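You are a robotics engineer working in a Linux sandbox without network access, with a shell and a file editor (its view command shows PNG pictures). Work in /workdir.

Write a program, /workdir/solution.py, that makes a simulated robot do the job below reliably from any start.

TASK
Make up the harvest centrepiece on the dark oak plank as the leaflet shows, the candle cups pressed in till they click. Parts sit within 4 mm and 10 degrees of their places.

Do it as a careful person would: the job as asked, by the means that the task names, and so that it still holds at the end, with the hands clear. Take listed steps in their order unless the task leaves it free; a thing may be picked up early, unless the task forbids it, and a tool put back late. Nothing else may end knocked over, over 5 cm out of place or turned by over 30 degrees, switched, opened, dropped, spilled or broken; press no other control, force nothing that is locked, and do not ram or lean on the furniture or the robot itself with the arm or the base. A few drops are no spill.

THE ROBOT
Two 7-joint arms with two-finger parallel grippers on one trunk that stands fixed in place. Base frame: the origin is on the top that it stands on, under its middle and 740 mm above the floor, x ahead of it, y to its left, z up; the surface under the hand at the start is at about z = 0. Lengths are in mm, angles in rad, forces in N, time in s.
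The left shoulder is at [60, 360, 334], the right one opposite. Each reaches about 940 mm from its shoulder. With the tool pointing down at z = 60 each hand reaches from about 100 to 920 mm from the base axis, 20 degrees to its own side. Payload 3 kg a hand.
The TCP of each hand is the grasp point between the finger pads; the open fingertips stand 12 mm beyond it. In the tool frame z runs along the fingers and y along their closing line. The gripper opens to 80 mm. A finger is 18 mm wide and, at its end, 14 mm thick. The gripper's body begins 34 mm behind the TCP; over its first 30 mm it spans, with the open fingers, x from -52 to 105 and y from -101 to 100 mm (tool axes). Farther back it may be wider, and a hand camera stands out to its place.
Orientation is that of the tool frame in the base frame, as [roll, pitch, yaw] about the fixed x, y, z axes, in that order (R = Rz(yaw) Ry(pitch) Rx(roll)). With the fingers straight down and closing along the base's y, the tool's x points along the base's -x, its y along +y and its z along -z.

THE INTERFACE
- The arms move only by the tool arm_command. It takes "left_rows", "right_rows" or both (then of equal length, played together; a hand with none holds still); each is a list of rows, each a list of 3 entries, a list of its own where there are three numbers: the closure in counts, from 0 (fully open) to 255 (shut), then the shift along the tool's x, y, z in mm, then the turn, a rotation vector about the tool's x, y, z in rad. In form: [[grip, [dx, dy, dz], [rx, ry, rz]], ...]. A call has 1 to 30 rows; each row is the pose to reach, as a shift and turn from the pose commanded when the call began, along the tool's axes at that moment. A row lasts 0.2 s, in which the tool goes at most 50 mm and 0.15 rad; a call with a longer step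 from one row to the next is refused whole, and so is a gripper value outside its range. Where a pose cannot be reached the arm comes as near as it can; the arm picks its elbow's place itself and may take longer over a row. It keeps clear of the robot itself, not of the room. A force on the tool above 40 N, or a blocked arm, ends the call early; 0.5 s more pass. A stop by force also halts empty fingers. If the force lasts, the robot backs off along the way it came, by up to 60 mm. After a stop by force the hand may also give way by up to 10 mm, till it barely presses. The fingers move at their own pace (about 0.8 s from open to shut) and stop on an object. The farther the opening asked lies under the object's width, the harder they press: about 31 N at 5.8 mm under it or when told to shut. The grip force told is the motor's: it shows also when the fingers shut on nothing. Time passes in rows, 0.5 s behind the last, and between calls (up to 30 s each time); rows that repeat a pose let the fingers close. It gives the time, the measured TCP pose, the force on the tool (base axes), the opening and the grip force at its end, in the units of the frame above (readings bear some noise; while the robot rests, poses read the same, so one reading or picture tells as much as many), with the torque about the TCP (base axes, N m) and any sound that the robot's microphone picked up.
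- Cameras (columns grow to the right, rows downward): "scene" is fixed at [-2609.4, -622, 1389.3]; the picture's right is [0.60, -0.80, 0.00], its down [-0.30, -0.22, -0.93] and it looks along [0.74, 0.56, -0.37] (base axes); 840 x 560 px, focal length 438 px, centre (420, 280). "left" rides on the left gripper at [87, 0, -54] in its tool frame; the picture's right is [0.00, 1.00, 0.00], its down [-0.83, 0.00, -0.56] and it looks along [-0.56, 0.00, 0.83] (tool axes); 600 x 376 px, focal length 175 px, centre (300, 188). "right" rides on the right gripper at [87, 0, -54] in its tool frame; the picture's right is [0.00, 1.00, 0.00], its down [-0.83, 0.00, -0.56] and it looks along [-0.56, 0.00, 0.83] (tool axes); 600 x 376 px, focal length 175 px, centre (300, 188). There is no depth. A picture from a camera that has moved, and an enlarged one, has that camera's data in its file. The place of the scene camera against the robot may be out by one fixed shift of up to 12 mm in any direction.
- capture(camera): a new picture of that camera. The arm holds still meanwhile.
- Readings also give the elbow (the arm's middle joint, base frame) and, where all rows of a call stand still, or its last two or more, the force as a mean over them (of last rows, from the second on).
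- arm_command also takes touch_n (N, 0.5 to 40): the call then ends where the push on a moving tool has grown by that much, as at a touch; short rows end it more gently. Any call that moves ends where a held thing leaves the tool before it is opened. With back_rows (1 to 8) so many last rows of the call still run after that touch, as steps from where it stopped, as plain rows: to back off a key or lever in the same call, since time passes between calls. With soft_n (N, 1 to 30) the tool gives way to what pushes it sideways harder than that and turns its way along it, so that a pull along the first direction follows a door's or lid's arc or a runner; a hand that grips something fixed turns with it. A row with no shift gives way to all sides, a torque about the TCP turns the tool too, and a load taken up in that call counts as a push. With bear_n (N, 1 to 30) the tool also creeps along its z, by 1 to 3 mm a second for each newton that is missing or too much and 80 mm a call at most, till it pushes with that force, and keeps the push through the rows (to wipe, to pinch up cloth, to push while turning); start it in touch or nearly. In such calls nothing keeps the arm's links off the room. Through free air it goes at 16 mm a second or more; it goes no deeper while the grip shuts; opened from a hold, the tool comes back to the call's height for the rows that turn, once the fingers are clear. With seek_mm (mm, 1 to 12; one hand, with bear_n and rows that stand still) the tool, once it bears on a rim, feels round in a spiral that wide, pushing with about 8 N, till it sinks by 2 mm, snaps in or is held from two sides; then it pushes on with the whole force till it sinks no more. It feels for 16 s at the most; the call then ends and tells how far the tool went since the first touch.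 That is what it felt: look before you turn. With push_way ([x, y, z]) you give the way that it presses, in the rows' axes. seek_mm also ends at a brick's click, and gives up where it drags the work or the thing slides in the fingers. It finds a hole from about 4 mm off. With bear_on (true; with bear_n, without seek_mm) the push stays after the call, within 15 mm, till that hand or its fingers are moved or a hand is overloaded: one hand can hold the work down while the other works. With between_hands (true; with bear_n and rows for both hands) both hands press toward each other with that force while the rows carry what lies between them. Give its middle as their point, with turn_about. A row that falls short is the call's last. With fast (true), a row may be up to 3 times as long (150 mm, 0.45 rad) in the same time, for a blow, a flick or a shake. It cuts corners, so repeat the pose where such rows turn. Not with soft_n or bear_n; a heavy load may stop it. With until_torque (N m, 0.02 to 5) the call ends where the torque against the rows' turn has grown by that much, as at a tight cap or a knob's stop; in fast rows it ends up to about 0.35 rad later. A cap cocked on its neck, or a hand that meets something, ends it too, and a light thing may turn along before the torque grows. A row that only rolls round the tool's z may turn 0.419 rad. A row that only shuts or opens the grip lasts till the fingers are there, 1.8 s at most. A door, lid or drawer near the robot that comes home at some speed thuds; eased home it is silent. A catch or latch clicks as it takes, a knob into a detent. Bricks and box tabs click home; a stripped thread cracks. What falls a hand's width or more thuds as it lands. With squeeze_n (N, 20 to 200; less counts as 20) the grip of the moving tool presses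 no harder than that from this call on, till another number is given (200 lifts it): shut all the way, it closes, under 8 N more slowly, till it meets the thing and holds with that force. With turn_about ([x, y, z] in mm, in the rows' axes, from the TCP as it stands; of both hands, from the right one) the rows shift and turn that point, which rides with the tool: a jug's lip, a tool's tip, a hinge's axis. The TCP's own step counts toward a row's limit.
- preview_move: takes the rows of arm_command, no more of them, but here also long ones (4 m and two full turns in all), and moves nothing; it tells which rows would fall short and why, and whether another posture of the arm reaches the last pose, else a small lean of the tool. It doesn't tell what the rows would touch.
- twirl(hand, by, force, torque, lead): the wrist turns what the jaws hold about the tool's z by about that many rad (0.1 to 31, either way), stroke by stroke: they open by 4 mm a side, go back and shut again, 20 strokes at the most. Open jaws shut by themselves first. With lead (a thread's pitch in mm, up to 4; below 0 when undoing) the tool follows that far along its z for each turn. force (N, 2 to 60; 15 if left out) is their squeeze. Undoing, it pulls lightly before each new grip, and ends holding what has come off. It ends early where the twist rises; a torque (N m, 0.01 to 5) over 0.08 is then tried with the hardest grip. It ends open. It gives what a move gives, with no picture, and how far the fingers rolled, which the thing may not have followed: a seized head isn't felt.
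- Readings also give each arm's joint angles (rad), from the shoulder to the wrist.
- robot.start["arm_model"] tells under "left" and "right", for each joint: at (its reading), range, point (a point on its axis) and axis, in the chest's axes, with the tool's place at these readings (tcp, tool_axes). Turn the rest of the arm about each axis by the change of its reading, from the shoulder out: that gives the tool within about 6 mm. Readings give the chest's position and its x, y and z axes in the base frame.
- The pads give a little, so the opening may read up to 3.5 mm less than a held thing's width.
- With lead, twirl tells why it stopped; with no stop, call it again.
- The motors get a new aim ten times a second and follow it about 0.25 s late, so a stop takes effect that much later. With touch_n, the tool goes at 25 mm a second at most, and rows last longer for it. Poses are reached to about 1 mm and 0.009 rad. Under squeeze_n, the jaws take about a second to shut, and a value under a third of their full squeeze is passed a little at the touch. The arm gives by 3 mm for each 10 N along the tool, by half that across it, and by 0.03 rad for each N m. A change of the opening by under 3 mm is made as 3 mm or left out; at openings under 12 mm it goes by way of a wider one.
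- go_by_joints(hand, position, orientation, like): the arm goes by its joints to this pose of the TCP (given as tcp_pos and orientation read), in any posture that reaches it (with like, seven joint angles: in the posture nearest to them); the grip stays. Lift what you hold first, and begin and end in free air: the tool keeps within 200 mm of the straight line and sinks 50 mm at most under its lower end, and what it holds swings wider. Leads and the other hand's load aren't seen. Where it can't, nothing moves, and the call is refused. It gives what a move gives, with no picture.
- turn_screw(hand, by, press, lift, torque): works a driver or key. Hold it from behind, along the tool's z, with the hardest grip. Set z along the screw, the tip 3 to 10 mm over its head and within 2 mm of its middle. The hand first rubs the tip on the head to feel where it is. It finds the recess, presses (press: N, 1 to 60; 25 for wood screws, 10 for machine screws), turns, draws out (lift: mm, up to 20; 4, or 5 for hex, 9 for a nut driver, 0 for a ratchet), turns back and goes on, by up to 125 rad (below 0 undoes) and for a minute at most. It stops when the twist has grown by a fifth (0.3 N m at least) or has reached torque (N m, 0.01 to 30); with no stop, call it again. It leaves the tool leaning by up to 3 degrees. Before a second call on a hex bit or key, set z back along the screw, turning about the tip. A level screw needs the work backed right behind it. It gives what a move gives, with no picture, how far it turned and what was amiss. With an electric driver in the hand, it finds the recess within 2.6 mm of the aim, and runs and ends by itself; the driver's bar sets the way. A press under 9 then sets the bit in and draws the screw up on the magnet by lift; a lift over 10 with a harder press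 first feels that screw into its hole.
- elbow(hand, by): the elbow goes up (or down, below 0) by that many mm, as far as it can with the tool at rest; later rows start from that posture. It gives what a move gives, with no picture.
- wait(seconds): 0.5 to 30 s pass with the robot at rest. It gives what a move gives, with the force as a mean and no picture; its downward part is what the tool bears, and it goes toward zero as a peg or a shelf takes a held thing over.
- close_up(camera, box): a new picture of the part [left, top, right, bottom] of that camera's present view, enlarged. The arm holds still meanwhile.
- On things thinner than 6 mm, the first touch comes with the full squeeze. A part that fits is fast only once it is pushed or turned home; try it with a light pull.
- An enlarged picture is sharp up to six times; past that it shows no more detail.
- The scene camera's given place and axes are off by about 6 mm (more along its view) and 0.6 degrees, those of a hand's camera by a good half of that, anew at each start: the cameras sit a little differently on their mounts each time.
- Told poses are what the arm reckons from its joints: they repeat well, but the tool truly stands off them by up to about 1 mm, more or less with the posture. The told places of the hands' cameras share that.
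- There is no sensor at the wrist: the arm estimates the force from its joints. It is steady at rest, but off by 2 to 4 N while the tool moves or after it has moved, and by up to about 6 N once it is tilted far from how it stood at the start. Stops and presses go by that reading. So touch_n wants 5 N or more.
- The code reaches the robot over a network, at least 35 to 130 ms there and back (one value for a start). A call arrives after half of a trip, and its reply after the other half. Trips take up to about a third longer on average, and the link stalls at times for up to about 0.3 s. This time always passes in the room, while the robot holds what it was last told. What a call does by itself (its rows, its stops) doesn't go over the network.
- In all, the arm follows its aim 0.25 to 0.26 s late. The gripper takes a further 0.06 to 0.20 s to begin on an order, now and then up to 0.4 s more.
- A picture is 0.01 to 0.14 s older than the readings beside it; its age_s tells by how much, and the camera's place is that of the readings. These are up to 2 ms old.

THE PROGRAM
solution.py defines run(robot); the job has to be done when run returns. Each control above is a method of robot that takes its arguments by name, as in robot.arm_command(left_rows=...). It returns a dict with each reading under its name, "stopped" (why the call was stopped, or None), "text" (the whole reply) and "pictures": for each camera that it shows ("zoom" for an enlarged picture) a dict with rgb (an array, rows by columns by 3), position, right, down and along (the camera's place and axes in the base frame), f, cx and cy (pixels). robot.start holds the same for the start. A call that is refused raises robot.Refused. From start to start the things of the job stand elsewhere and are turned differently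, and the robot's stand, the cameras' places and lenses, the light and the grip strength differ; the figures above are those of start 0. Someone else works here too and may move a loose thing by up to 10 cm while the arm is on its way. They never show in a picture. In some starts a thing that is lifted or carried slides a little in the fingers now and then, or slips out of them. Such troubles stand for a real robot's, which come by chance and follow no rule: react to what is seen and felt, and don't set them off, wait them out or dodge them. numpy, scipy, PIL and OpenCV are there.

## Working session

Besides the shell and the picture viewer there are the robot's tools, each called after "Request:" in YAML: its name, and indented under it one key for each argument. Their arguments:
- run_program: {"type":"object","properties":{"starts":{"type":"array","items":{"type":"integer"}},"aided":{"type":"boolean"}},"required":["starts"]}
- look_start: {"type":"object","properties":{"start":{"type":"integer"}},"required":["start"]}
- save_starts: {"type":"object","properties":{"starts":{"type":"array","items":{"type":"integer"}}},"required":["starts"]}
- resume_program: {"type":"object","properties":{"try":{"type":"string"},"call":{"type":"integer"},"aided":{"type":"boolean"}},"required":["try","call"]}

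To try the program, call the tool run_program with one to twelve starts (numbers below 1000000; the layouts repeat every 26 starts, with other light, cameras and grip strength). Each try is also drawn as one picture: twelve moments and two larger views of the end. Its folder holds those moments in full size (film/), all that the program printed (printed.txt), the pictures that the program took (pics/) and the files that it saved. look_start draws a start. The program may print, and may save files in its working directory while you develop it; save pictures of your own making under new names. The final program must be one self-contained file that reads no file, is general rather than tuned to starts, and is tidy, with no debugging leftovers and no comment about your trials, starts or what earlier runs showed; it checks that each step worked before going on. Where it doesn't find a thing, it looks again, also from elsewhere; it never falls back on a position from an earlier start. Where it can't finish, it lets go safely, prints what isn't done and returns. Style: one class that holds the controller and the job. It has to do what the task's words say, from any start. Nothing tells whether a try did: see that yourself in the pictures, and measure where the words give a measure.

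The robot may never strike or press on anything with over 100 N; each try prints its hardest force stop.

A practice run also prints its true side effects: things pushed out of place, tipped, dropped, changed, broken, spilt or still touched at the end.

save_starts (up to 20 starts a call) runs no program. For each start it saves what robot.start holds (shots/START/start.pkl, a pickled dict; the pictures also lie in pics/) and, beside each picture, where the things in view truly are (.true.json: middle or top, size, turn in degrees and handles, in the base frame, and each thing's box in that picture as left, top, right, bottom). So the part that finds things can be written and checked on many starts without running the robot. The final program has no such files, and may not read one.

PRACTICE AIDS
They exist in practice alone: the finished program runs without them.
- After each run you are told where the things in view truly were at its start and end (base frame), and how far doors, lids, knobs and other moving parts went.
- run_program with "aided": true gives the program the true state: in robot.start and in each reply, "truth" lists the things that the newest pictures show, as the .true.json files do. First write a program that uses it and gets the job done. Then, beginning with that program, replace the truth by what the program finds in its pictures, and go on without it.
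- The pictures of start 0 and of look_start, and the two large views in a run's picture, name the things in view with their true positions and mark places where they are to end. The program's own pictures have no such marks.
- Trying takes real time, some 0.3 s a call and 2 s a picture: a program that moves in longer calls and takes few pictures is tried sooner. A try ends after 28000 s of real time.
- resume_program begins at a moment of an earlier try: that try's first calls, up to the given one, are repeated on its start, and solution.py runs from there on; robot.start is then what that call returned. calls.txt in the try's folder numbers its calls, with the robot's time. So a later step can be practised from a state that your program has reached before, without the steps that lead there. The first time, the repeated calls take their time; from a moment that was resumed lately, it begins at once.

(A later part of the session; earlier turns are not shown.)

```bash
cd /workdir && cat src/35_grasp.py src/20_things.py
```

```text
# ---------------------------------------------------------------- ways to hold and to push

RUN_UP = 12  # mm of free travel before a push


def upright(sort, tip):
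    return SimpleNamespace(sort=sort, tip=np.asarray(tip, float), axis=Z)


def holds(sort, grip):
    """Poses of a part in the tool's frame for one way to hold it, each with a cost."""
    width, heights, skews = grip
    found = []
    for height, back, pitch, skew in itertools.product(heights, (0, 3, 6, 8.5), range(-176, 177, 8), skews):
        R = rot(0, np.radians(skew)) @ tool_axes(0, pitch)
        p = height * Z - back * R[:, 2]
        hold = seen_from(upright(sort, (0, 0, 0)), p, R)
        solids = part_solids(hold)
        firm = [body for body, (colour, _) in zip(solids, sort.pieces) if colour != "heather"]
        if clearance(PALM, solids) > 4 and clearance(finger_balls(width + 4), firm) > 1:
            hold.width = width
            hold.cost = (back / 8) ** 2 + (skew / 22) ** 2 + max(p[2] + 3 - sort.length, 3 - p[2], 0) / 1.5
            found.append(hold)
    return found


def way_out(R, sideways):
    """The direction in which open fingers leave what lies between them: the steepest, or along the fingers."""
    return -R[..., 2] if sideways else unit(Z - R[..., 2:, 1] * R[..., :, 1])


def tool_poses(holds, part, solids, letting_go, matching=None):
    """All free tool poses at which a part at that pose lies in the fingers as one of the holds says.

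    Each has its hold's number, the fingers' opening, the way up from it, and a cost for each hand."""
    step, margin = (10, 3) if len(holds) > 1 else (4, 0)
    spins = frame_along(part.axis) @ rot(2, np.radians(np.arange(0, 360, step)))
    R = (spins @ np.array([frame_along(hold.axis).T for hold in holds])[:, None]).reshape(-1, 3, 3)
    number = np.arange(len(R)) // len(spins)
    p = part.tip - np.einsum("nij,nj->ni", R, np.array([hold.tip for hold in holds])[number])
    ways = SimpleNamespace(p=p, R=R, number=number, gap=np.full(len(R), 30.0))
    sideways = part.axis[2] > 0.5 and holds[0].width < 20

    def keep(chosen):
        vars(ways).update({name: values[chosen] for name, values in vars(ways).items()})

    def swept_gap(balls, lengths):
        if not len(ways.p):
            return ways.gap
        shifts = [k * (Z if letting_go else way_out(ways.R, sideways)) for k in lengths]
        shifts += [-k * ways.R[:, :, 2] for k in (20, 45) if letting_go]
        gap = np.min([clearance(carried(balls, ways.p + shift, ways.R), solids[1:], 30) for shift in shifts], 0)
        return np.where(clearance(carried(balls, ways.p, ways.R), [BENCH]) > 1.2, np.minimum(gap, ways.gap), 0)

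    keep((R[:, 2, 2] < -0.2) & (np.abs(R[:, 2, 1]) < 0.75))
    if matching:
        keep(np.isin(ways.number, matching.number[np.minimum(*matching.cost.values()) < 25]))
    plays = (12, 6) if letting_go else (18, 6)
    keep(swept_gap(finger_balls(holds[0].width + plays[-1])[::4], (0,)) > 1)
    ways.gap = swept_gap(PALM + (0, 0, 0, margin), (0, 25, 55))
    keep(ways.gap > 1)
    gaps = [swept_gap(finger_balls(holds[0].width + play), (0, 20)) for play in plays]
    tight = np.array([np.where(gap > 1, 9 / (np.abs(gap) + 1) + 6 / play, np.inf) for gap, play in zip(gaps, plays)])
    ways.opening = holds[0].width + np.array(plays)[tight.argmin(0)]
    ways.risk = (tight.min(0) + letting_go * (14 / (ways.gap + 2) - 0.4)
                 + 0.6 * (degrees_between(ways.R[:, :, 2], -Z) / 45) ** 2 + 2 * ways.R[:, 2, 1] ** 2)
    keep(ways.risk < np.inf)
    ways.up = 85 * (Z + 0 * ways.p if letting_go else way_out(ways.R, sideways))
    _, first, ways.twin = np.unique(np.rint(ways.R * 50).astype(int).reshape(-1, 9), True, True, axis=0)
    ways.cost = {hand: ways.risk + least_awkwardness(hand, (ways.p + ways.up)[first], ways.R[first])[ways.twin] + 0.5
                 for hand in HANDS}
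    ways.solids, ways.checked = solids, {}
    return ways


def pushes(thing, others, point, shift, opening, cost):
    """The free tool poses just short of a thing's solids from which the fingers can push it, at that point."""
    way, fingers = unit(shift), finger_balls(opening)
    side, tool = np.cross(Z, way), np.vstack([fingers, PALM + (0, 0, 0, 3)])
    for yaw, lean in itertools.product(range(0, 360, 180 if opening else 45), (0 * Z, way, -way, side, -side)):
        R = turn(0.4 * lean) @ np.column_stack([way, side, Z]) @ tool_axes(yaw)
        line = point - Z * (fingers[:, :3] @ R[2] - fingers[:, 3]).min() - np.outer(np.arange(100, -1, -2), way)
        for p in line[clearance(carried(fingers[::2], line, R), thing, 1) < 0][:1] - RUN_UP * way:
            down = carried(tool, p + np.outer((60, 25, 0), Z), R)
            gap = min(clearance(down, thing + others + KEEP_OUT, 8).min(),
                      clearance(carried(tool, np.linspace(p, p + shift, 6), R), others + KEEP_OUT, 8).min())
            if gap > 1 and clearance(carried(PALM, p + RUN_UP * way, R), thing) > 6:
                yield SimpleNamespace(p=p, R=R, shift=shift + RUN_UP * way, opening=opening,
                                      cost=cost + 2 * lean.any() - gap / 2)


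def cheapest(ways, hand, count):
    """For each hold, the least cost of its tool poses."""
    least = np.full(count, np.inf)
    np.minimum.at(least, ways.number, ways.cost[hand])
    return least


def cost_of(plan):
    return plan.cost if plan else np.inf


def resting_tilts(sort):
    """The tilts at which a part rests on the bench, first the one with its tip down."""
    tilts = np.radians(np.arange(35, 91))
    lowest = (np.outer(np.cos(tilts), sort.points[:, 2]) - np.outer(np.sin(tilts), sort.points[:, 0])).argmin(1)
    tilt = min([*tilts[sort.points[lowest, 2] > 10], np.pi / 2]) + {"gourd": 0.02, "posy": -0.05}.get(sort.family, 0)
    return {"cup": [tilt, 1.85], "gourd": [tilt, 1.6, tilt - 0.3], "candle": [0, tilt]}.get(sort.family, [tilt])


def resting_poses(sort, spot, tilt):
    for around in np.radians((0, 90, -90, 180, 45, -135, -45, 135)):
        axis = rot(2, around) @ rot(1, tilt) @ Z
        tip = spot - 0.55 * sort.length * axis
        lowest = part_points(sort, tip, axis)[:, 2].min()
        yield SimpleNamespace(sort=sort, axis=axis, tip=tip + Z * (1 + spot[2] - lowest))


# ---------------------------------------------------------------- the kit

BOARDS = {"plank": (340, 120, 45), "gourd block": (224, 144, 34), "candle block": (216, 130, 34)}
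HOLES = np.array([(x, 28, 45) for x in (-130, -65, 0, 65, 130)] + [(x, -30, 45) for x in (-125, -41.67, 41.67, 125)])
HOLE_RADII = (6.1, 6.8, 6.1, 6.8, 6.1, 3.2, 3.2, 3.2, 3.2)
PLANK_SPREAD = 95  # how far from its middle the plank's weight bears, on average
CANDLE_SOCKETS = np.array([(x, 35, 8) for x in (-75, 0, 75)])
LEAFLET_LEAN = 0.47
LEAFLET_CORNERS = [(x, y, z) for x, z in ((0, 0), (134, 265), (193, 0)) for y in (-210, 210)]


def sort_of_part(name, pieces, middle, grips, mouth, seat):
    """A turned shape, measured up its axis from the tip that goes into the plank.

    pieces: (colour, [(height, radius), ...]), each convex, in their order from the tip
    middle: the height of the bulk
    grips: (width, heights, skews in degrees) of the ways to hold it, the proper way first
    mouth, seat: the tip's level above the bench where it enters and where it is home
    """
    spin = np.linspace(0, 2 * np.pi, 20, endpoint=False)
    hulls = [np.array([(r * np.cos(a), r * np.sin(a), s) for s, r in profile for a in spin]) for _, profile in pieces]
    ends = np.cumsum([0] + [len(hull) for hull in hulls])
    return SimpleNamespace(name=name, family=name.split()[-1], pieces=pieces, middle=middle, grips=grips,
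                           mouth=mouth, seat=seat, length=pieces[-1][1][-1][0], points=np.vstack(hulls),
                           spans=[slice(a, b) for a, b in zip(ends, ends[1:])])


def gourd(colour, radius, top, length, fullness):
    middle, half = (22 + top) / 2, (top - 22) / 2
    body = [(middle + half * k, radius * (0.3 + 0.7 * (1 - abs(k) ** fullness) ** (1 / fullness)))
            for k in np.sin(np.linspace(-np.pi / 2, np.pi / 2, 9))]
    pieces = [("pick", [(0, 1.2), (4.5, 2.75), (22, 2.75)]), (colour, body), ("stalk", [(top, 3.2), (length, 2.0)])]
    grips = [(2 * radius, [middle], [0]), (2 * radius, [middle], [20, -20, 38, -38])]
    return sort_of_part(colour + " gourd", pieces, middle, grips, 45, 23)


def candle(name, colour, length):
    pieces = [(colour, [(0, 8.5), (3, 10.5), (length - 13, 10.5), (length - 1, 4)])]
    grips = [(21, [length - 28, length - 42], [0]), (21, np.linspace(20, length - 56, 4), [0])]
    return sort_of_part(name, pieces, length / 2, grips, 71, 51)


CUP = sort_of_part("candle cup", [("brass", [(0, 4.7), (2, 5.8), (16, 5.8)]),
                                  ("brass", [(16, 19), (18, 21), (19.5, 21)]),
                                  ("brass", [(19.5, 14), (42, 14.4)])],
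                   28, [(28, [33, 35, 37], [0]), (28, [39], [0]), (11.6, [3, 6], [0])], 45, 29)
POSY = sort_of_part("heather posy", [("tube", [(0, 3), (5, 6.2), (48, 6.2)]), ("tube", [(48, 7.5), (55, 7.5)]),
                                     ("heather", [(55, 5), (85, 13), (110, 15), (122, 12)])],
                    28, [(15, [40, 48], [0]), (12.4, [14, 22, 30], [0])], 45, 20.5)
TALL, SHORT = candle("tall candle", "cream", 150), candle("short candle", "red", 110)
GOURDS = [gourd("white", 23, 49.5, 60, 2.2), gourd("orange", 23.3, 47, 57, 2.2),
          gourd("green", 22, 62, 69, 2.2), gourd("striped", 23, 54, 62, 2.2)]

# The leaflet's steps: which sort of part goes to which of the plank's holes.
STEPS = [[(CUP, 0), (CUP, 2), (CUP, 4)], [(POSY, 1), (POSY, 3)], [(TALL, 2), (SHORT, 0), (SHORT, 4)],
         list(zip(GOURDS, (5, 6, 7, 8)))]


def middle_of(part):
    return part.tip + part.sort.middle * part.axis


def socket_level(part):
    """The level below which a loose part is hidden, as a candle is in its block."""
    return BOARDS["candle block"][2] if part.sort.family == "candle" and part.axis[2] > 0.95 else -np.inf


def moved(part, p, R):
    """A part given in a frame, in the base frame."""
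    return SimpleNamespace(sort=part.sort, tip=p + R @ part.tip, axis=R @ part.axis)


def seen_from(part, p, R):
    return moved(part, -R.T @ p, R.T)


def part_points(sort, tip, axis):
    return sort.points @ frame_along(axis).T + tip


def part_solids(part):
    solids = []
    for _, profile in part.sort.pieces:
        low, high, radius = profile[0][0], profile[-1][0], max(r for _, r in profile)
        half = (radius, (high - low) / 2)
        solids.append(solid(part.tip + part.axis * (low + high) / 2, half, frame_along(part.axis),
                            0.85 * min(half) * (len(profile) > 4)))
    return solids


def part_balls(part):
    heights, radii = np.array([ring for _, profile in part.sort.pieces for ring in profile]).T
    along = np.arange(4, part.sort.length, 14)
    return np.column_stack([part.tip + np.outer(along, part.axis), np.interp(along, heights, radii) + 1])


def on_board(place, points):
    return np.asarray(points, float) @ rot(2, place[2]).T + (place[0], place[1], 0)


def board_solid(name, place):
    half = np.array(BOARDS[name]) / 2
    return solid((place[0], place[1], half[2]), half, rot(2, place[2]))


def leaflet_solids(place):
    axes = rot(2, place[2]) @ rot(1, LEAFLET_LEAN)
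    return [solid(on_board(place, (0, 0, 0)) + axes @ (10, 0, 148), (12, 213, 150), axes),
            solid(on_board(place, (160, 0, 130)), (40, 213, 130), rot(2, place[2]))]


def corners(box):
    half = box.half[[0, -2, -1]] + box.rounding
    return box.centre + (np.array(list(itertools.product((-1, 1), repeat=3))) * half) @ box.axes.T
```

```bash
cd /workdir && cat src/10_geometry.py src/40_motion.py
```

```text
import itertools
from collections import Counter
from types import SimpleNamespace

import cv2
import numpy as np
from scipy.optimize import least_squares, minimize
from scipy.spatial.transform import Rotation

# ---------------------------------------------------------------- geometry (mm, rad)

X, Y, Z = np.eye(3)
DOWN = np.diag([-1.0, 1.0, -1.0])
norm = np.linalg.norm


def unit(v):
    return v / norm(v, axis=-1, keepdims=True)


def rot(axis, angle):
    """Rotation matrices about the x, y or z axis (0, 1, 2)."""
    angle = np.asarray(angle, float)
    i, j = (axis + 1) % 3, (axis + 2) % 3
    R = np.zeros(angle.shape + (3, 3))
    R[..., axis, axis] = 1
    R[..., i, i] = R[..., j, j] = np.cos(angle)
    R[..., j, i] = np.sin(angle)
    R[..., i, j] = -np.sin(angle)
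    return R


def turn(vector):
    return Rotation.from_rotvec(vector).as_matrix()


def frame_along(axis):
    """Some right-handed frame whose z is the given axis."""
    side = unit(np.cross(X if abs(axis[2]) > 0.95 else Z, axis))
    return np.column_stack([np.cross(side, axis), side, axis])


def degrees_between(a, b):
    return np.degrees(np.arccos(np.clip(np.sum(unit(a) * unit(b), axis=-1), -1, 1)))


def roll_pitch_yaw(R):
    yaw = np.arctan2(R[1, 0], R[0, 0])
    rest = rot(2, -yaw) @ R
    return np.array([np.arctan2(-rest[1, 2], rest[1, 1]), np.arctan2(-rest[2, 0], rest[0, 0]), yaw]).tolist()


def tool_axes(yaw, pitch=0.0):
    """The tool pointing down, then leant away from its camera and yawed (degrees)."""
    return rot(2, np.radians(yaw)) @ rot(1, -np.radians(pitch)) @ DOWN


def solid(centre, half, axes=np.eye(3), rounding=0.0):
    """A box (three half sizes) or a cylinder (radius, half height) with rounded edges."""
    return SimpleNamespace(centre=np.asarray(centre, float), axes=axes, rounding=rounding,
                           half=np.asarray(half, float) - rounding)


def distance_to(body, points):
    local = np.abs((points - body.centre) @ body.axes)
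    if len(body.half) == 2:
        local = np.stack([np.hypot(local[..., 0], local[..., 1]), local[..., 2]], -1)
    over = np.moveaxis(local - body.half, -1, 0).copy()
    outside = np.sqrt((np.maximum(over, 0) ** 2).sum(0))
    return outside + np.minimum(over.max(0), 0) - body.rounding


def clearance(balls, solids, enough=60.0):
    """The least gap between each set of balls (..., n, xyzr) and the solids, up to what is enough."""
    sets = balls.reshape(-1, *balls.shape[-2:])
    gap = np.full(len(sets), float(enough))
    middles = sets[:, :, :3].mean(1)
    reach = (norm(sets[:, :, :3] - middles[:, None], axis=2) + sets[:, :, 3]).max(1)
    for body in solids:
        near = distance_to(body, middles) - reach < gap
        if near.any():
            close = sets[near]
            gap[near] = np.minimum(gap[near], (distance_to(body, close[..., :3]) - close[..., 3]).min(1))
    return gap.reshape(balls.shape[:-2])


def gap_between(a, b):
    """The least gap between two sets of balls."""
    pa, pb = a[..., :3], np.swapaxes(b[..., :3], -1, -2)
    square = (pa ** 2).sum(-1, keepdims=True) + (pb ** 2).sum(-2, keepdims=True) - 2 * pa @ pb
    return (np.sqrt(np.abs(square)) - a[..., 3:] - b[..., None, :, 3]).min((-1, -2))


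def carried(balls, p, R):
    """Balls given in a frame (or in many), in the base frame."""
    centres = balls[:, :3] @ np.swapaxes(R, -1, -2) + np.asarray(p)[..., None, :]
    return np.concatenate([centres, np.broadcast_to(balls[:, 3:], centres.shape[:-1] + (1,))], -1)


# ---------------------------------------------------------------- the robot's build

HANDS = ("left", "right")
OTHER = {"left": "right", "right": "left"}
SIDE = {"left": 1, "right": -1}
LIMITS = np.array([[-2.862, 2.862], [-1.727, 1.727], [-2.862, 2.862], [0.105, 3.036],
                   [-2.862, 2.862], [-0.575, 3.124], [-3.647, 2.076]])
UPPER_ARM = np.array([82.5, 0, 316])
FOREARM = np.array([-82.5, 0, 384])
WRIST = np.array([-88.0, 0, 207])
REST = np.array([0.75, -0.7, -0.95, 2.0, -0.6, 1.7, -0.6])  # the hand up and aside, the shoulder edge-on to the work

# Balls that cover the links of the right arm, each in its joint's frame; the left is its mirror image.
LINK_BALLS = [np.array(balls, float) for balls in (
    [(0, 0, -290, 68), (0, 0, -220, 60), (0, 0, -150, 62), (0, -35, -75, 64), (0, -60, 0, 68), (0, 60, 0, 68)],
    [(0, 35, 75, 64), (0, 0, 140, 60), (0, 0, 195, 58)],
    [(0, 0, 245, 60), (45, 35, 285, 60), (82.5, 55, 316, 60)],
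    [(0, -55, 0, 60), (-45, -35, 35, 60), (-82.5, 0, 85, 60)],
    [(0, 0, -255, 58), (0, 15, -205, 60), (0, 65, -150, 44), (0, 80, -100, 42), (0, 80, -50, 46), (0, 72, 0, 58)],
    [(0, -10, 0, 54), (-45, 0, 0, 52), (-88, 0, -42, 50), (-88, 0, 0, 50), (-88, 0, 40, 48)])]
BENCH = solid((0, 0, -500), (3000, 3000, 500))
MAST = [solid((30, 0, 30), (52, 32)), solid((0, 0, 85), (85, 28, 18)),
        solid((-50, 0, 500), (35, 20, 450), rot(1, -0.14)), solid((-120, 0, 920), (80, 80, 90))]
PLINTHS = [body for y in (-360, 360) for body in (solid((60, y, 30), (72, 30)), solid((60, y, 120), (60, 120)),
                                                  solid((-15, y, 10), (85, 98, 10)), solid((0, y, 50), (70, 76, 50)))]
KEEP_OUT = [solid((60, y, 0), (104, 165), rounding=25) for y in (-360, 360)]  # the robot lets no hand in there


def shoulder(hand):
    return np.array([60.0, 360.0 * SIDE[hand], 334.0])


def mirror(hand):
    return np.array([-SIDE[hand], 1] * 3 + [-SIDE[hand]])


def joint_frames(hand, q):
    """Origin and axes of the frame behind each joint; the last one is the tool's."""
    q = np.asarray(q) * mirror(hand)
    p, R, frames = shoulder(hand), np.eye(3), []
    for i in range(7):
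        p = p + R @ {3: UPPER_ARM, 4: FOREARM, 6: WRIST}.get(i, np.zeros(3))
        R = R @ rot(1 if i % 2 else 2, q[..., i])
        frames.append((p, R))
    return frames


def solutions(hand, p, R, count):
    """Joint angles (..., n, 7) for tool poses, over a range of angles of the last joint; nan where there are none."""
    q7 = np.linspace(LIMITS[6, 0] + 0.1, LIMITS[6, 1] - 0.1, count) * mirror(hand)[6]
    R6 = R[..., None, :, :] @ rot(2, -q7)
    reach = p[..., None, :] - R6 @ WRIST - shoulder(hand)
    a, b = norm(UPPER_ARM), norm(FOREARM)
    found = []
    with np.errstate(invalid="ignore", divide="ignore"):
        q4 = (np.radians(degrees_between(UPPER_ARM, FOREARM))
              + np.arccos(((reach ** 2).sum(-1) - a * a - b * b) / (2 * a * b)))
        v = rot(1, -q4) @ UPPER_ARM + FOREARM
        w = np.einsum("...ji,...j->...i", R6, reach)
        twist = np.arcsin(-w[..., 1] / v[..., 0])
        for q5 in (twist, np.pi - twist):
            q6 = np.arctan2(np.cos(q5) * v[..., 0], v[..., 2]) - np.arctan2(w[..., 0], w[..., 2])
            S = R6 @ rot(1, -q6) @ rot(2, -q5) @ rot(1, -q4)
            for k in (1, -1):
                q1, q3 = np.arctan2(k * S[..., 1, 2], k * S[..., 0, 2]), np.arctan2(k * S[..., 2, 1], -k * S[..., 2, 0])
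                found.append(np.stack([q1, k * np.arccos(S[..., 2, 2]), q3, q4, q5, q6, q7 + 0 * q6], -1))
        middle = LIMITS.mean(1)
        q = (np.concatenate(found, -2) * mirror(hand) - middle + np.pi) % (2 * np.pi) - np.pi + middle
        return np.where(joint_room(q).min(-1, keepdims=True) > 0.06, q, np.nan)


def postures(hand, p, R):
    q = solutions(hand, p, R, 90)
    return q[~np.isnan(q[:, 0])]


def joint_room(q):
    return np.minimum(q - LIMITS[:, 0], LIMITS[:, 1] - q)


def follow(hand, q, shift):
    """The postures into which a straight shift of the tool leads, and by how much each misses."""
    start, R = joint_frames(hand, q)[-1]
    steps = int(norm(shift) / 30) + 1
    for k in range(1, steps + 3):
        frames = joint_frames(hand, q)
        p, now = frames[-1]
        axes = [F[..., 1 if i % 2 else 2] * mirror(hand)[i] for i, (_, F) in enumerate(frames)]
        J = np.stack([np.concatenate([np.cross(a, p - o) / 300, a], -1) for a, (o, _) in zip(axes, frames)], -1)
        miss = start + shift * min(1, k / steps) - p
        error = np.concatenate([miss / 300, np.cross(now, R, axis=-2).sum(-1) / 2], -1)
        Jt = np.swapaxes(J, -1, -2)
        q = q + (Jt @ np.linalg.solve(J @ Jt + 1e-3 * np.eye(6), error[..., None]))[..., 0]
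    return q, norm(miss, axis=-1)


def strain(q):
    return 6 * (np.maximum(0.45 - joint_room(q), 0) ** 2).sum(-1)


def awkwardness(q):
    """Low for postures with the elbow high, the arm unwound and the joints far from their ends."""
    elbow = UPPER_ARM[2] * np.cos(q[..., 1]) - UPPER_ARM[0] * np.sin(q[..., 1]) * np.cos(q[..., 2])
    wound = np.abs(q[..., 0:6:2])
    return (strain(q) + (norm(UPPER_ARM) - elbow) / 250 + wound ** 2 @ (0.12, 0.24, 0.12)
            + 3 * (np.maximum(wound - (1.7, 1.2, 1.9), 0) ** 2).sum(-1)
            + 4 * np.maximum(1.0 - q[..., 3], 0) + 10 * np.maximum(-0.8 - q[..., 1], 0)
            + 4 * np.maximum(-q[..., 1], 0) * np.maximum(wound[..., 1] - 1, 0))


def least_awkwardness(hand, p, R):
    """For many tool poses, the awkwardness of the easiest posture; infinite where none is found."""
    return np.nan_to_num(awkwardness(solutions(hand, p, R, 24)), nan=np.inf).min(-1)


def finger_balls(opening):
    balls = [(x, y, z, 3) for x in (-6, 0, 6) for y in (3, 11) for z in (9, 3, -3)]
    balls += [(x, y, z, 4) for x in (-6.5, 6.5) for z, outer in ((-10, 14), (-17, 18), (-24, 22), (-31, 22))
              for y in (6, outer)]
    one = np.array(balls, float) + (0, opening / 2, 0, 0)
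    return np.vstack([one, one * (1, -1, 1, 1)])


def palm_balls():
    """The gripper's body, the box on its back, the camera on its stalk and the last link."""
    balls = [(x, y, -42, 8) for x in (-9, 9) for y in np.linspace(-93, 93, 17)]
    balls += [(0, y, z, r) for z, r in ((-62, 22), (-84, 25), (-106, 24)) for y in np.linspace(-82, 82, 9)]
    balls += [(-46, y, z, 6) for y in (-10, 0, 10) for z in (-50, -60, -70, -80)]
    balls += [(x, y, z, 6) for x, z in ((80, -62), (90, -55), (100, -72), (90, -79)) for y in (-10, 10)]
    balls += [(-32, 0, -58, 15), (90, 0, -67, 16), (70, 0, -78, 9), (55, 0, -84, 9), (40, 0, -90, 9),
              (0, 0, -95, 34), (0, 0, -135, 50), (0, 62, -132, 30), (0, -62, -132, 30)]
    return np.array(balls, float)


PALM = palm_balls()


def link_balls(hand, q):
    frames = joint_frames(hand, q)
    return np.concatenate([carried(balls * (1, -SIDE[hand], 1, 1), p, R)
                           for balls, (p, R) in zip(LINK_BALLS, frames)], -2)


# ---------------------------------------------------------------- the controller and the job

MOST_GOES = 12  # at one part


class Setback(Exception):
    """A step that did not work out."""


class Centrepiece:
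    def __init__(self, robot):
        self.robot = robot
        self.state = robot.start
        self.random = np.random.default_rng(0)
        self.grip = {hand: 0 for hand in HANDS}
        self.held = {hand: None for hand in HANDS}
        self.mount = {hand: np.zeros(6) for hand in HANDS}
        self.failed = {hand: [] for hand in HANDS}
        self.tint = {}
        self.boards = {}
        self.leaflet = None
        self.extent = (-1000.0, 1000.0, 720.0)
        self.in_doubt = True
        self.plank_slid = False
        self.loose = []
        self.placed = {}
        self.vain_looks = []
        self.stopovers = []

    # ------------------------------------------------------------ readings and plain moves

    def pose(self, hand):
        return (np.array(self.state[hand + "_tcp_pos"], float),
                Rotation.from_euler("xyz", self.state[hand + "_orientation"]).as_matrix())

    def joints(self, hand):
        return np.array(self.state[hand + "_joint angles"], float)

    def opening(self, hand):
        return self.state[hand + "_opening"]

    def force(self, hand):
        return np.array(self.state.get(hand + "_mean force", self.state[hand + "_ft_force"]), float)

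    def shift(self, hand, by, step=20.0, rest=0, spin=np.zeros(3), **options):
        """Move the tool in a straight line; tell whether it went all the way."""
        p, R = self.pose(hand)
        count = int(np.clip(np.ceil(max(norm(by) / step, norm(spin) / 0.05)), 1, 30 - rest))
        rows = [[self.grip[hand], (R.T @ by * share).tolist(), (R.T @ spin * share).tolist()]
                for share in np.minimum(1, np.arange(1, count + rest + 1) / count)]
        self.state = self.robot.arm_command(**{hand + "_rows": rows}, **options)
        if self.state["stopped"] or "heard" in self.state: dbg("  shift", hand, by, self.state["stopped"], self.state.get("heard"), self.force(hand))  #DBG
        if not self.state["stopped"] and norm(self.pose(hand)[0] - p - by) > 4 and norm(by) > 12: T = carried(self.tool_balls(hand), *self.pose(hand)); dbg("SHORT", hand, by, self.pose(hand)[0] - p - by, "own", gap_between(T, link_balls(hand, self.joints(hand))[:9]), "other", gap_between(T, self.arm_balls(OTHER[hand])), gap_between(link_balls(hand, self.joints(hand))[6:], self.arm_balls(OTHER[hand])), "plinth", float(clearance(T, PLINTHS)), "mast", float(clearance(T, MAST)), "joint", joint_room(self.joints(hand)).min())  #DBG
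        return not self.state["stopped"] and norm(self.pose(hand)[0] - p - by) < 3

    def feel_to(self, hand, p, step):
        """Move the tool to a point, but not past a touch that recurs at one place; tell whether it got there."""
        for _ in range(4):
            before = self.pose(hand)[0]
            if self.shift(hand, p - before, step=step, touch_n=7):
                break
            self.check_hold(hand)
            if norm(self.pose(hand)[0] - before) < 2:
                break
            step = min(step, 1.5)
        return norm(self.pose(hand)[0] - p) < 3

    def home_in(self, hand, p, R, within=0.45):
        """Correct the tool's pose till its reading agrees with the one wanted."""
        for _ in range(6):
            at, axes = self.pose(hand)
            spin = Rotation.from_matrix(R @ axes.T).as_rotvec()
            spin *= norm(spin) > within / 50
            if norm(p - at) < within and not spin.any():
                break
            self.shift(hand, (p - at) * (1 if norm(p - at) > 1.5 else 0.6), step=8, rest=1, spin=spin)
            if self.state["stopped"]:
                return False
        return norm(self.pose(hand)[0] - p) < within + 1.5

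    def set_jaws(self, hand, opening, rest=0, **options):
        self.grip[hand] = int(round(255 * (1 - np.clip(opening / 80, 0, 1))))
        self.shift(hand, np.zeros(3), rest=rest, **options)

    # ------------------------------------------------------------ keeping clear

    def parts(self):
        return self.loose + list(self.placed.values())

    def obstacles(self, without=None):
        wall = solid((self.extent[2] + 490, 0, 0), (500, 3000, 3000))
        solids = [BENCH, wall, *MAST, *PLINTHS]
        solids += [board_solid(name, place) for name, place in self.boards.items()]
        if self.leaflet is not None:
            solids += leaflet_solids(self.leaflet)
        return solids + [body for part in self.parts() if part is not without for body in part_solids(part)]

    def tool_balls(self, hand):
        balls = [PALM, finger_balls(self.opening(hand))[::3]]
        if self.held[hand]:
            balls.append(part_balls(self.held[hand]))
        return np.vstack(balls)

    def arm_balls(self, hand, laden=True):
        q = self.joints(hand)
        tool = self.tool_balls(hand) if laden else np.vstack([PALM, finger_balls(self.opening(hand)) + (0, 0, 0, 1.5)])
        return np.vstack([link_balls(hand, q), carried(tool, *self.pose(hand))])

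    def room(self, hand, q, solids, other, with_tool=True):
        """The least gap that postures leave to the things; the robot guards itself, so less will do there."""
        links, other = link_balls(hand, q), other[other[:, 3] > 7]
        trunk, arm = links[..., :9, :], links[..., 6:, :]
        tool = carried(self.tool_balls(hand), *joint_frames(hand, q)[-1])
        guarded = np.minimum.reduce([
            clearance(tool, KEEP_OUT), gap_between(links[..., 3:, :], other) - 32, gap_between(tool, other[2:]) - 20,
            gap_between(links[..., 19:, :], trunk) - 30, gap_between(tool, trunk[..., 2:, :]) - 20,
            gap_between(tool, links[..., 15:19, :]) + 15])
        return np.minimum.reduce([
            clearance(arm, solids), clearance(tool, solids if with_tool else []), 1.5 * guarded + 4,
            clearance(links[..., 6:15, :], MAST, 90) - 28, clearance(tool, MAST) - 5,
            300 * (q[..., 1] + 1.05), 860 - links[..., 2].max(-1)])

    def best_posture(self, hand, p, R, onward=None, need=25.0, solids=None):
        """An easy posture for a tool pose in free air, from which a straight move may go onward; else None."""
        q = postures(hand, p, R)
        solids, other = solids or self.obstacles(), self.arm_balls(OTHER[hand])
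        failures = sum(norm(p - at) < 40 and norm(R - axes) < 0.5 for at, axes in self.failed[hand])
        cost = awkwardness(q) + 0.2 * norm(q - self.joints(hand), axis=1) + 4 * failures
        order = np.argsort(cost)[:60:1 + min(len(q) // 20, 3)]
        order = order[self.room(hand, q[order], solids, other) > need] if len(q) else order
        q, cost = q[order], cost[order]
        if onward is not None and len(q):
            end, miss = follow(hand, q, onward)
            gap = self.room(hand, end, solids, other, with_tool=False)
            free = (miss < 2) & (joint_room(end).min(-1) > 0.06) & (gap > 5)
            q, cost = q[free], (cost + strain(end) + np.maximum(40 - gap, 0) / 25)[free]
        return SimpleNamespace(hand=hand, q=q[cost.argmin()], cost=cost.min()) if len(q) else None

    def route(self, hand, goal, margin):
        """Postures that lead to the goal by free, straight joint moves (two trees grown together)."""
        start, solids, other = self.joints(hand), self.obstacles(), self.arm_balls(OTHER[hand])
        ends = np.array([start, goal])
        end_room = self.room(hand, ends, solids, other)

        def advance(a, b):
            q = np.linspace(a, b, int(np.abs(b - a).max() / 0.04) + 2)
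            need = np.minimum(margin, (end_room - 3 + 25 * norm(q[:, None] - ends, axis=2)).min(1))
            blocked = np.flatnonzero(self.room(hand, q, solids, other) < need)
            return (q[max(blocked[0] - 2, 0)], False) if len(blocked) else (b, True)

        def grow(tree, target):
            branch = min(tree, key=lambda way: norm(way[-1] - target))
            q, arrived = advance(branch[-1], target)
            if arrived or norm(q - branch[-1]) > 0.1:
                branch = branch + [q]
                tree.append(branch)
            return branch, arrived

        if advance(start, goal)[1]:
            return [goal]
        trees = [[[start]], [[goal]]]
        raised = np.vstack([follow(hand, ends, lift * Z)[0] for lift in (50, 110, 180)])
        for k in range(400):
            around = self.random.dirichlet((1, 1, 1, 1)) @ np.vstack([ends, raised[-2:]])
            sample = raised[k] if k < len(raised) else around + self.random.normal(size=7) * min(0.15 + k / 150, 1)
            out, _ = grow(trees[k % 2], np.clip(sample, LIMITS[:, 0] + 0.2, LIMITS[:, 1] - 0.2))
            back, joined = grow(trees[1 - k % 2], out[-1])
            if joined:
                way = (out + back[-2::-1])[::-1 if k % 2 else 1]
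                short, i = [], 0
                while i < len(way) - 1:
                    i = next(j for j in range(len(way) - 1, i, -1) if j == i + 1 or advance(way[i], way[j])[1])
                    short.append(way[i])
                return short
        return None

    def swing(self, hand, goal):
        """One straight joint move, in pieces short enough for the robot to take as they are."""
        q = np.linspace(self.joints(hand), goal, 21)
        path, axes = joint_frames(hand, q)[-1]
        bulge = norm(path - np.linspace(path[0], path[-1], 21), axis=1).max()
        if bulge < 150 and path[:, 2].min() > min(path[0, 2], path[-1, 2]) - 35:
            try:
                self.state = self.robot.go_by_joints(hand=hand, position=path[-1].tolist(),
                                                     orientation=roll_pitch_yaw(axes[-1]), like=goal.tolist())
                if self.state["stopped"] or norm(np.array(self.state[hand + "_elbow"]) - joint_frames(hand, goal)[3][0]) > 20 or "heard" in self.state: dbg("SWING", hand, self.state["stopped"], self.state.get("heard"), goal, self.joints(hand) - goal)  #DBG
                return not self.state["stopped"] and norm(self.pose(hand)[0] - path[-1]) < 5
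            except self.robot.Refused:
                if norm(path[-1] - path[0]) < 40 and np.abs(q[-1] - q[0]).max() < 0.4:
                    dbg("REFUSED", hand, sys.exc_info()[1], q[0], goal)  #DBG
                    return False
        return self.swing(hand, q[10]) and self.swing(hand, goal)

    def travel(self, hand, goal):
        """Take the arm to a posture through free air; tell whether it got there."""
        if np.abs(self.joints(hand) - goal).max() < 0.004:
            return True
        for margin in (35, 50, 20):
            way = self.route(hand, goal, margin)
            if not way: dbg("NO ROUTE", hand, margin, self.joints(hand), goal, "other", self.joints(OTHER[hand]))  #DBG
            arrived = bool(way) and all(self.swing(hand, q) for q in way)
            self.check_hold(hand)
            if arrived:
                return True
        self.failed[hand].append(joint_frames(hand, goal)[-1])
        return False

    def park(self, hand):
        return np.abs(self.joints(hand) - REST).max() < 0.1 or self.travel(hand, REST)

    def check_hold(self, hand):
        part = self.held[hand]
        if part and self.opening(hand) < 0.4 * part.width:
            self.held[hand] = None
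            raise Setback(f"the {part.sort.name} is not in the fingers")
```

```bash
cd /workdir && cat dev/t_rt.py dev/t_slide.py dev/t_mount.py dev/t_tight.py; sh dev/lg.sh 026_37 1000 1890
```

```text
from t_tight import *
def wld(r):
    c=mock(); c.boards,c.leaflet,c.extent,L=pickle.load(open('world_%s.pkl'%r,'rb')); c.loose=[SimpleNamespace(sort=SORTS[n],tip=t,axis=a) for n,t,a in L]; return c
def put(c,h,q):
    p,R=joint_frames(h,q)[-1]; c.state.update({h+'_tcp_pos':p,h+'_orientation':roll_pitch_yaw(R),h+'_joint angles':q})
def cases():
    for f in sorted(glob.glob('/workdir/runs/025_*/log.txt')):
        for l in open(f):
            m=re.search(r'NO ROUTE (\w+) 20 \[(.*)\] \[(.*)\]',l)
            if m:
                a,b=[np.array(x.split(),float) for x in m.groups()[1:]]
                if min(norm(a-REST),norm(b-REST))<.1: yield f.split('/')[3].replace('_start','_'),m[1],a,b
def tt(c,h,q): G=terms(c,h,q); o=np.argsort(G)[:2]; return ' '.join('%s %.0f'%(N[k],G[k]) for k in o)
def one(x):
    r,h,a,b=x; c=wld(r); put(c,h,a); t=time.time(); w=[c.route(h,b,m) for m in (35,20)]; q=a if norm(b-REST)<.1 else b
    return '%s %s %s tcp %s elbow %s | %s | %s %.0fs'%(r,h,q,joint_frames(h,q)[-1][0].round(),joint_frames(h,q)[3][0].round(),tt(c,h,q),[x and len(x) for x in w],time.time()-t)
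if __name__=='__main__':
    c=wld('025_31'); q=np.array([1.46,-.36,-1.51,2.87,-2.31,-.16,.81]); print(dict(zip(N,terms(c,'left',q).round())),joint_frames('left',q)[-1][0])
    q=np.array([0.94,0.09,0.68,2.1,0.68,1.59,-3.18]); print(dict(zip(N,terms(c,'left',q).round())))
    for o in Pool(2).imap(one,list(cases())): print(o)
from t_rt import *
def feas(c,s,h):
    H=holds(s,s.grips[0]); w=tool_poses(H,c.seat(s,h),c.obstacles(),True); o=[]
    for hand in HANDS:
        A={}
        for k in np.argsort(w.cost[hand]):
            hd=H[w.number[k]]; a=round(np.degrees(np.arctan2(hd.axis[0],-hd.axis[2])))
            if a in A or w.cost[hand][k]>15: continue
            m=c.best_posture(hand,w.p[k]+w.up[k],w.R[k],-w.up[k],5,w.solids)
            if m and m.cost+w.risk[k]<12: A[a]=m.cost+w.risk[k]
        o.append(hand[0]+str(sorted(A)))
    return ' '.join(o)
def go(a):
    n,h=a; c,s=world(n,h); m=c.plan_slide(h); o='%d/%d before %s\n   %s'%(n,h,feas(c,s,h),m and (m.hand,round(m.cost,1),m.shift.round()))
    if m:
        pl=c.boards['plank']; e=(rot(2,-pl[2])@(m.p-on_board(pl,(0,0,0))))[0]; e=e+1e-3; cc=95**2/e; th=(norm(m.shift)-11)/(e+cc)
        c.move_plank(np.append(on_board(pl,(0,cc*th,0))[:2],pl[2]+th)); o+=' e%.0f th%.0f c%.0f '%(e,np.degrees(th),cc*th)+feas(c,s,h)
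    return o
def nudge(a):
    r,near,hole=a; c=wld(r); part=min(c.loose,key=lambda p:norm(middle_of(p)[:2]-near)); o=r; c.loose=[p for p in c.loose if p.sort is not CUP]
    for _ in range(4):
        t=time.time(); g=c.plan_grasp(part,hole); o+='\n  %s %s %.0fs'%(middle_of(part),show(g),time.time()-t)
        if g: break
        t=time.time(); m=c.plan_nudge(part); o+=' nudge %s %.0fs'%(m and (m.hand,round(m.cost,1),m.p.round(),m.shift.round(),m.opening,m.q),time.time()-t)
        if not m: break
        part.tip=part.tip+m.shift-10*unit(m.shift)
    return o
if __name__=='__main__':
    for r in Pool(2).map(nudge,[('025_27',(226,-431),3),('025_37',(74,-201),3)]): print(r)
    for r in Pool(2).map(go,[(10,5),(11,5),(22,8),(2,5),(6,5),(4,7),(5,7)]): print(r)
from t_plan import *
import re
T=open('/workdir/truths.txt').read().split('-- ')[1:]
def one(n):
    c=mock(); c.extent=(-700,560,742 if n==7 else 780)
    for nm in list(BOARDS)+['leaflet']:
        m=re.search(nm+r' (-?\d+) (-?\d+).*\| (-?\d+) ',T[n])
        if not m: continue
        x,y,a=map(float,m.groups()); a=np.radians(a)
        if nm=='leaflet': a+=np.pi/2; c.leaflet=np.array([x-96*np.cos(a),y-96*np.sin(a),a])
        else: c.boards[nm]=np.array([x,y,a])
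    o='%2d %s'%(n,c.boards['plank'].round(1))
    for s,h in sum(STEPS,[]):
        seat=c.seat(s,h); H=holds(s,s.grips[0]); p=c.choose(H,tool_poses(H,seat,c.obstacles(),True)); c.placed[s.name,h]=seat
        if cost_of(p)>3: o+=' %s%d:%s'%(s.name[:3],h,show(p))
    return o
if __name__=='__main__':
    for r in Pool(2).map(one,range(26)): print(r)
from t_mount import *
def world(n,upto):
    c=mock(); c.extent=(-700,560,742 if n==7 else 780)
    for nm in list(BOARDS)+['leaflet']:
        m=re.search(nm+r' (-?\d+) (-?\d+).*\| (-?\d+) ',T[n])
        if not m: continue
        x,y,a=map(float,m.groups()); a=np.radians(a)
        if nm=='leaflet': a+=np.pi/2; c.leaflet=np.array([x-96*np.cos(a),y-96*np.sin(a),a])
        else: c.boards[nm]=np.array([x,y,a])
    for s,h in sum(STEPS,[]):
        if h==upto: return c,s
        c.placed[s.name,h]=c.seat(s,h)
def terms(c,hand,q):
    S=c.obstacles(); other=c.arm_balls(OTHER[hand]); links, other = link_balls(hand, q), other[other[:, 3] > 7]
    trunk, arm = links[..., :9, :], links[..., 6:, :]; tool = carried(np.vstack([PALM,finger_balls(52)]), *joint_frames(hand, q)[-1])
    return np.array([clearance(arm,S),clearance(links[..., 6:15, :], MAST, 90) - 28, clearance(tool, MAST) - 5, clearance(tool, KEEP_OUT),
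            gap_between(arm, other) - 32, gap_between(tool, other[2:]) - 20, gap_between(links[..., 19:, :], trunk) - 10, gap_between(tool, trunk[..., 2:, :]) - 20,
            gap_between(tool, links[..., 15:19, :]) + 15, 300 * (q[..., 1] + 1.05)])
N='arm-S arm-mast tool-mast keep arm-oth tool-oth wr-trunk tool-trunk tool-fore q2'.split()
def go(a):
    n,h=a; c,s=world(n,h); seat=c.seat(s,h); out=['== %d %s'%(n,seat.tip)]
    for g in s.grips[:2]:
        H=holds(s,g); w=tool_poses(H,seat,c.obstacles(),True); r=[]
        ok=np.flatnonzero(clearance(carried(np.vstack([PALM,finger_balls(52)]),w.p,w.R),KEEP_OUT)>-8); out.append('%d %d'%(len(w.p),len(ok)))
        for k in ok[::max(1,len(ok)//400)]:
            for hand in HANDS:
                q=postures(hand,w.p[k],w.R[k])
                if len(q):
                    G=terms(c,hand,q); sc=np.minimum(G.min(0),25)-awkwardness(q); b=sc.argmax(); hd=H[w.number[k]]
                    r.append((sc[b],hand,'a%.0f s%.0f yaw%.0f gap %.0f %s awk %.1f risk %.1f'%(np.degrees(np.arctan2(hd.axis[0],-hd.axis[2])),np.degrees(np.arcsin(hd.axis[1])),np.degrees(np.arctan2(w.R[k][1,0],w.R[k][0,0])),G[:,b].min(),N[G[:,b].argmin()],awkwardness(q[b]),w.risk[k])+str(q[b])))
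        for hand in HANDS: out+=[x[1][0]+' '+x[2] for x in sorted([x for x in r if x[1]==hand],reverse=True)[:3]]
    return '\n'.join(out)
if __name__=='__main__':
    for r in Pool(2).map(go,[(10,5),(11,5),(22,8),(2,5)]): print(r)
examine heather posy [63.83 -140.33 9.65] [0.4 0.05 1.03] tilt 82.52 fit 0.64 13
shove left [72.67 -161.76 20.48] [46. 79.67 0.]
shift left [46. 79.67 0.] TOUCH None [1. -0.8 0.]
shoved [34.83 59.96 -0.08] [1. -0.8 0.]
1106 ===== heather posy 3 t 765.2 cpu 201.02
1124 stock 14
extent (np.float64(-480.0), np.float64(775.0), np.float64(775.0))
examine heather posy [88.33 -63.17 10.25] [0.83 -0.01 1.38] tilt 82.64 fit 0.64 15
direct 0 L4/l27,56/a56/s0/h0.1/o18/w15
check 72 1.18 0.8
shut 15.0 17.1 [0.34 0.21 0.1] [1.93 0.09 3.56]
over L2/l56/a56/s0/h0.1/o12/w15 
measured heather posy [0.92 -1.04 1.49] 4.06 fit 0.56 open 15.0 sep 53 16
shift left [-0. -0. -26.5] TOUCH None [0.9 -0.3 2.]
 push 3.1/1 3.1/4
verify heather posy [-2.06 -1.8 1.87] 6.06 fit 0.57 17
1310 ===== tall candle 2 t 911.8 cpu 230.12
examine tall candle [408.78 598.02 83.] [-0.62 0.4 -0.] tilt 0.53 fit 0.6 18
direct 0 L1/l15,16/a-16/s0/h0.0/o18/w21
check 80 0.66 0.59
shut 21.1 26.8 [-0.17 0.17 -0.1] [0.12 0.88 -0.35]
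over L1/l16/a-16/s0/h0.0/o12/w21 
measured tall candle [-1.45 0.12 -0.57] 0.23 fit 0.66 open 21.1 sep 55 19
 push 2.1/0 1.6/2 1.7/7
verify tall candle [0.35 0.38 -0.62] 0.45 fit 0.57 20
1423 ===== short candle 0 t 1005.4 cpu 242.2
examine short candle [398.76 448.27 63.] [-0.08 0.27 -0.] tilt 0.4 fit 0.92 21
direct 0 L3/l32,32/a32/s0/h0.0/o18/w21
check 89 1.22 0.79
shut 20.5 26.9 [-0.07 -0.02 -0.4] [2.25 -1.01 0.45]
over L2/l32/a32/s0/h0.0/o12/w21 
NO ROUTE right 35 [0.7 -0.66 -0.93 2. -0.56 1.68 -0.63] [-0.21 0.13 1.64 2.24 -0.7 0.97 1.85] other [0.1 -0.41 0.01 2.92 0.3 1.14 0.33]
measured short candle [1.27 -0.05 -1.] 1.21 fit 0.7 open 20.5 sep 78 22
 push 2.7/0 2.6/4
anchor NONE [93, 94]
verify short candle [-0.64 -0.24 1.08] 0.21 fit 0.84 23
1562 ===== short candle 4 t 1109.0 cpu 257.35
examine short candle [403.64 523.26 63.] [-0.48 0.44 0.] tilt 0.1 fit 0.94 24
direct 0 L0/l8,8/a8/s0/h0.0/o18/w21
check 98 0.55 0.91
shut 20.7 27.0 [-0.17 -0.22 0.2] [0.65 0.31 0.29]
over L0/l8/a8/s0/h0.0/o12/w21 
measured short candle [-0.71 -0.05 -0.63] 2.28 fit 0.56 open 20.7 sep 55 25
 push 2.0/0 0.9/2
verify short candle [1.12 -1.1 1.64] 0.61 fit 0.78 26
1645 ===== white gourd 5 t 1197.8 cpu 262.4
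examine white gourd [162.77 -249.32 19.78] [0.75 -0.02 0.13] tilt 139.32 fit 0.88 27
shove right [172.28 209.5 26.] [53.56 6.9 0.]
shift right [53.56 6.9 0.] TOUCH None [-0.1 0.6 0.3]
shoved [16.22 5.7 5.1] [-0.1 0.6 0.3]
1679 ===== white gourd 5 t 1245.4 cpu 266.25
1700 stock 28
extent (np.float64(-480.0), np.float64(775.0), np.float64(775.0))
examine white gourd [162.41 -249.35 20.02] [0.52 -0.47 0.09] tilt 138.99 fit 0.88 29
direct 0 NONE
stopover 0 NONE
direct 1 NONE
stopover 1 NONE
shove left [203.12 -259.35 20.18] [-65.05 65.05 0.]
shoved [-64.02 65.85 -0.08] [1.6 1.5 0.1]
1788 ===== white gourd 5 t 1350.8 cpu 293.45
1804 stock 30
extent (np.float64(-480.0), np.float64(775.0), np.float64(780.0))
examine white gourd [136.56 -248.66 20.33] [1.15 -0. 0.98] tilt 138.67 fit 0.86 31
direct 1 NONE
stopover 1 L28/l55,38/a-96/s-20/h1.0/o18/w46
check 133 0.79 0.89
shift left [3.33 -8.15 -54.44] TOUCH None [1.1 -0.1 2.3]
shut 41.0 17.0 [-0.43 -0.25 0.04] [1.08 -0.15 1.81]
laid [554.61 517.88 2.55] 56.93 [0.5 0.5 3.3]
1886 ===== white gourd 5 t 1462.2 cpu 313.9
```

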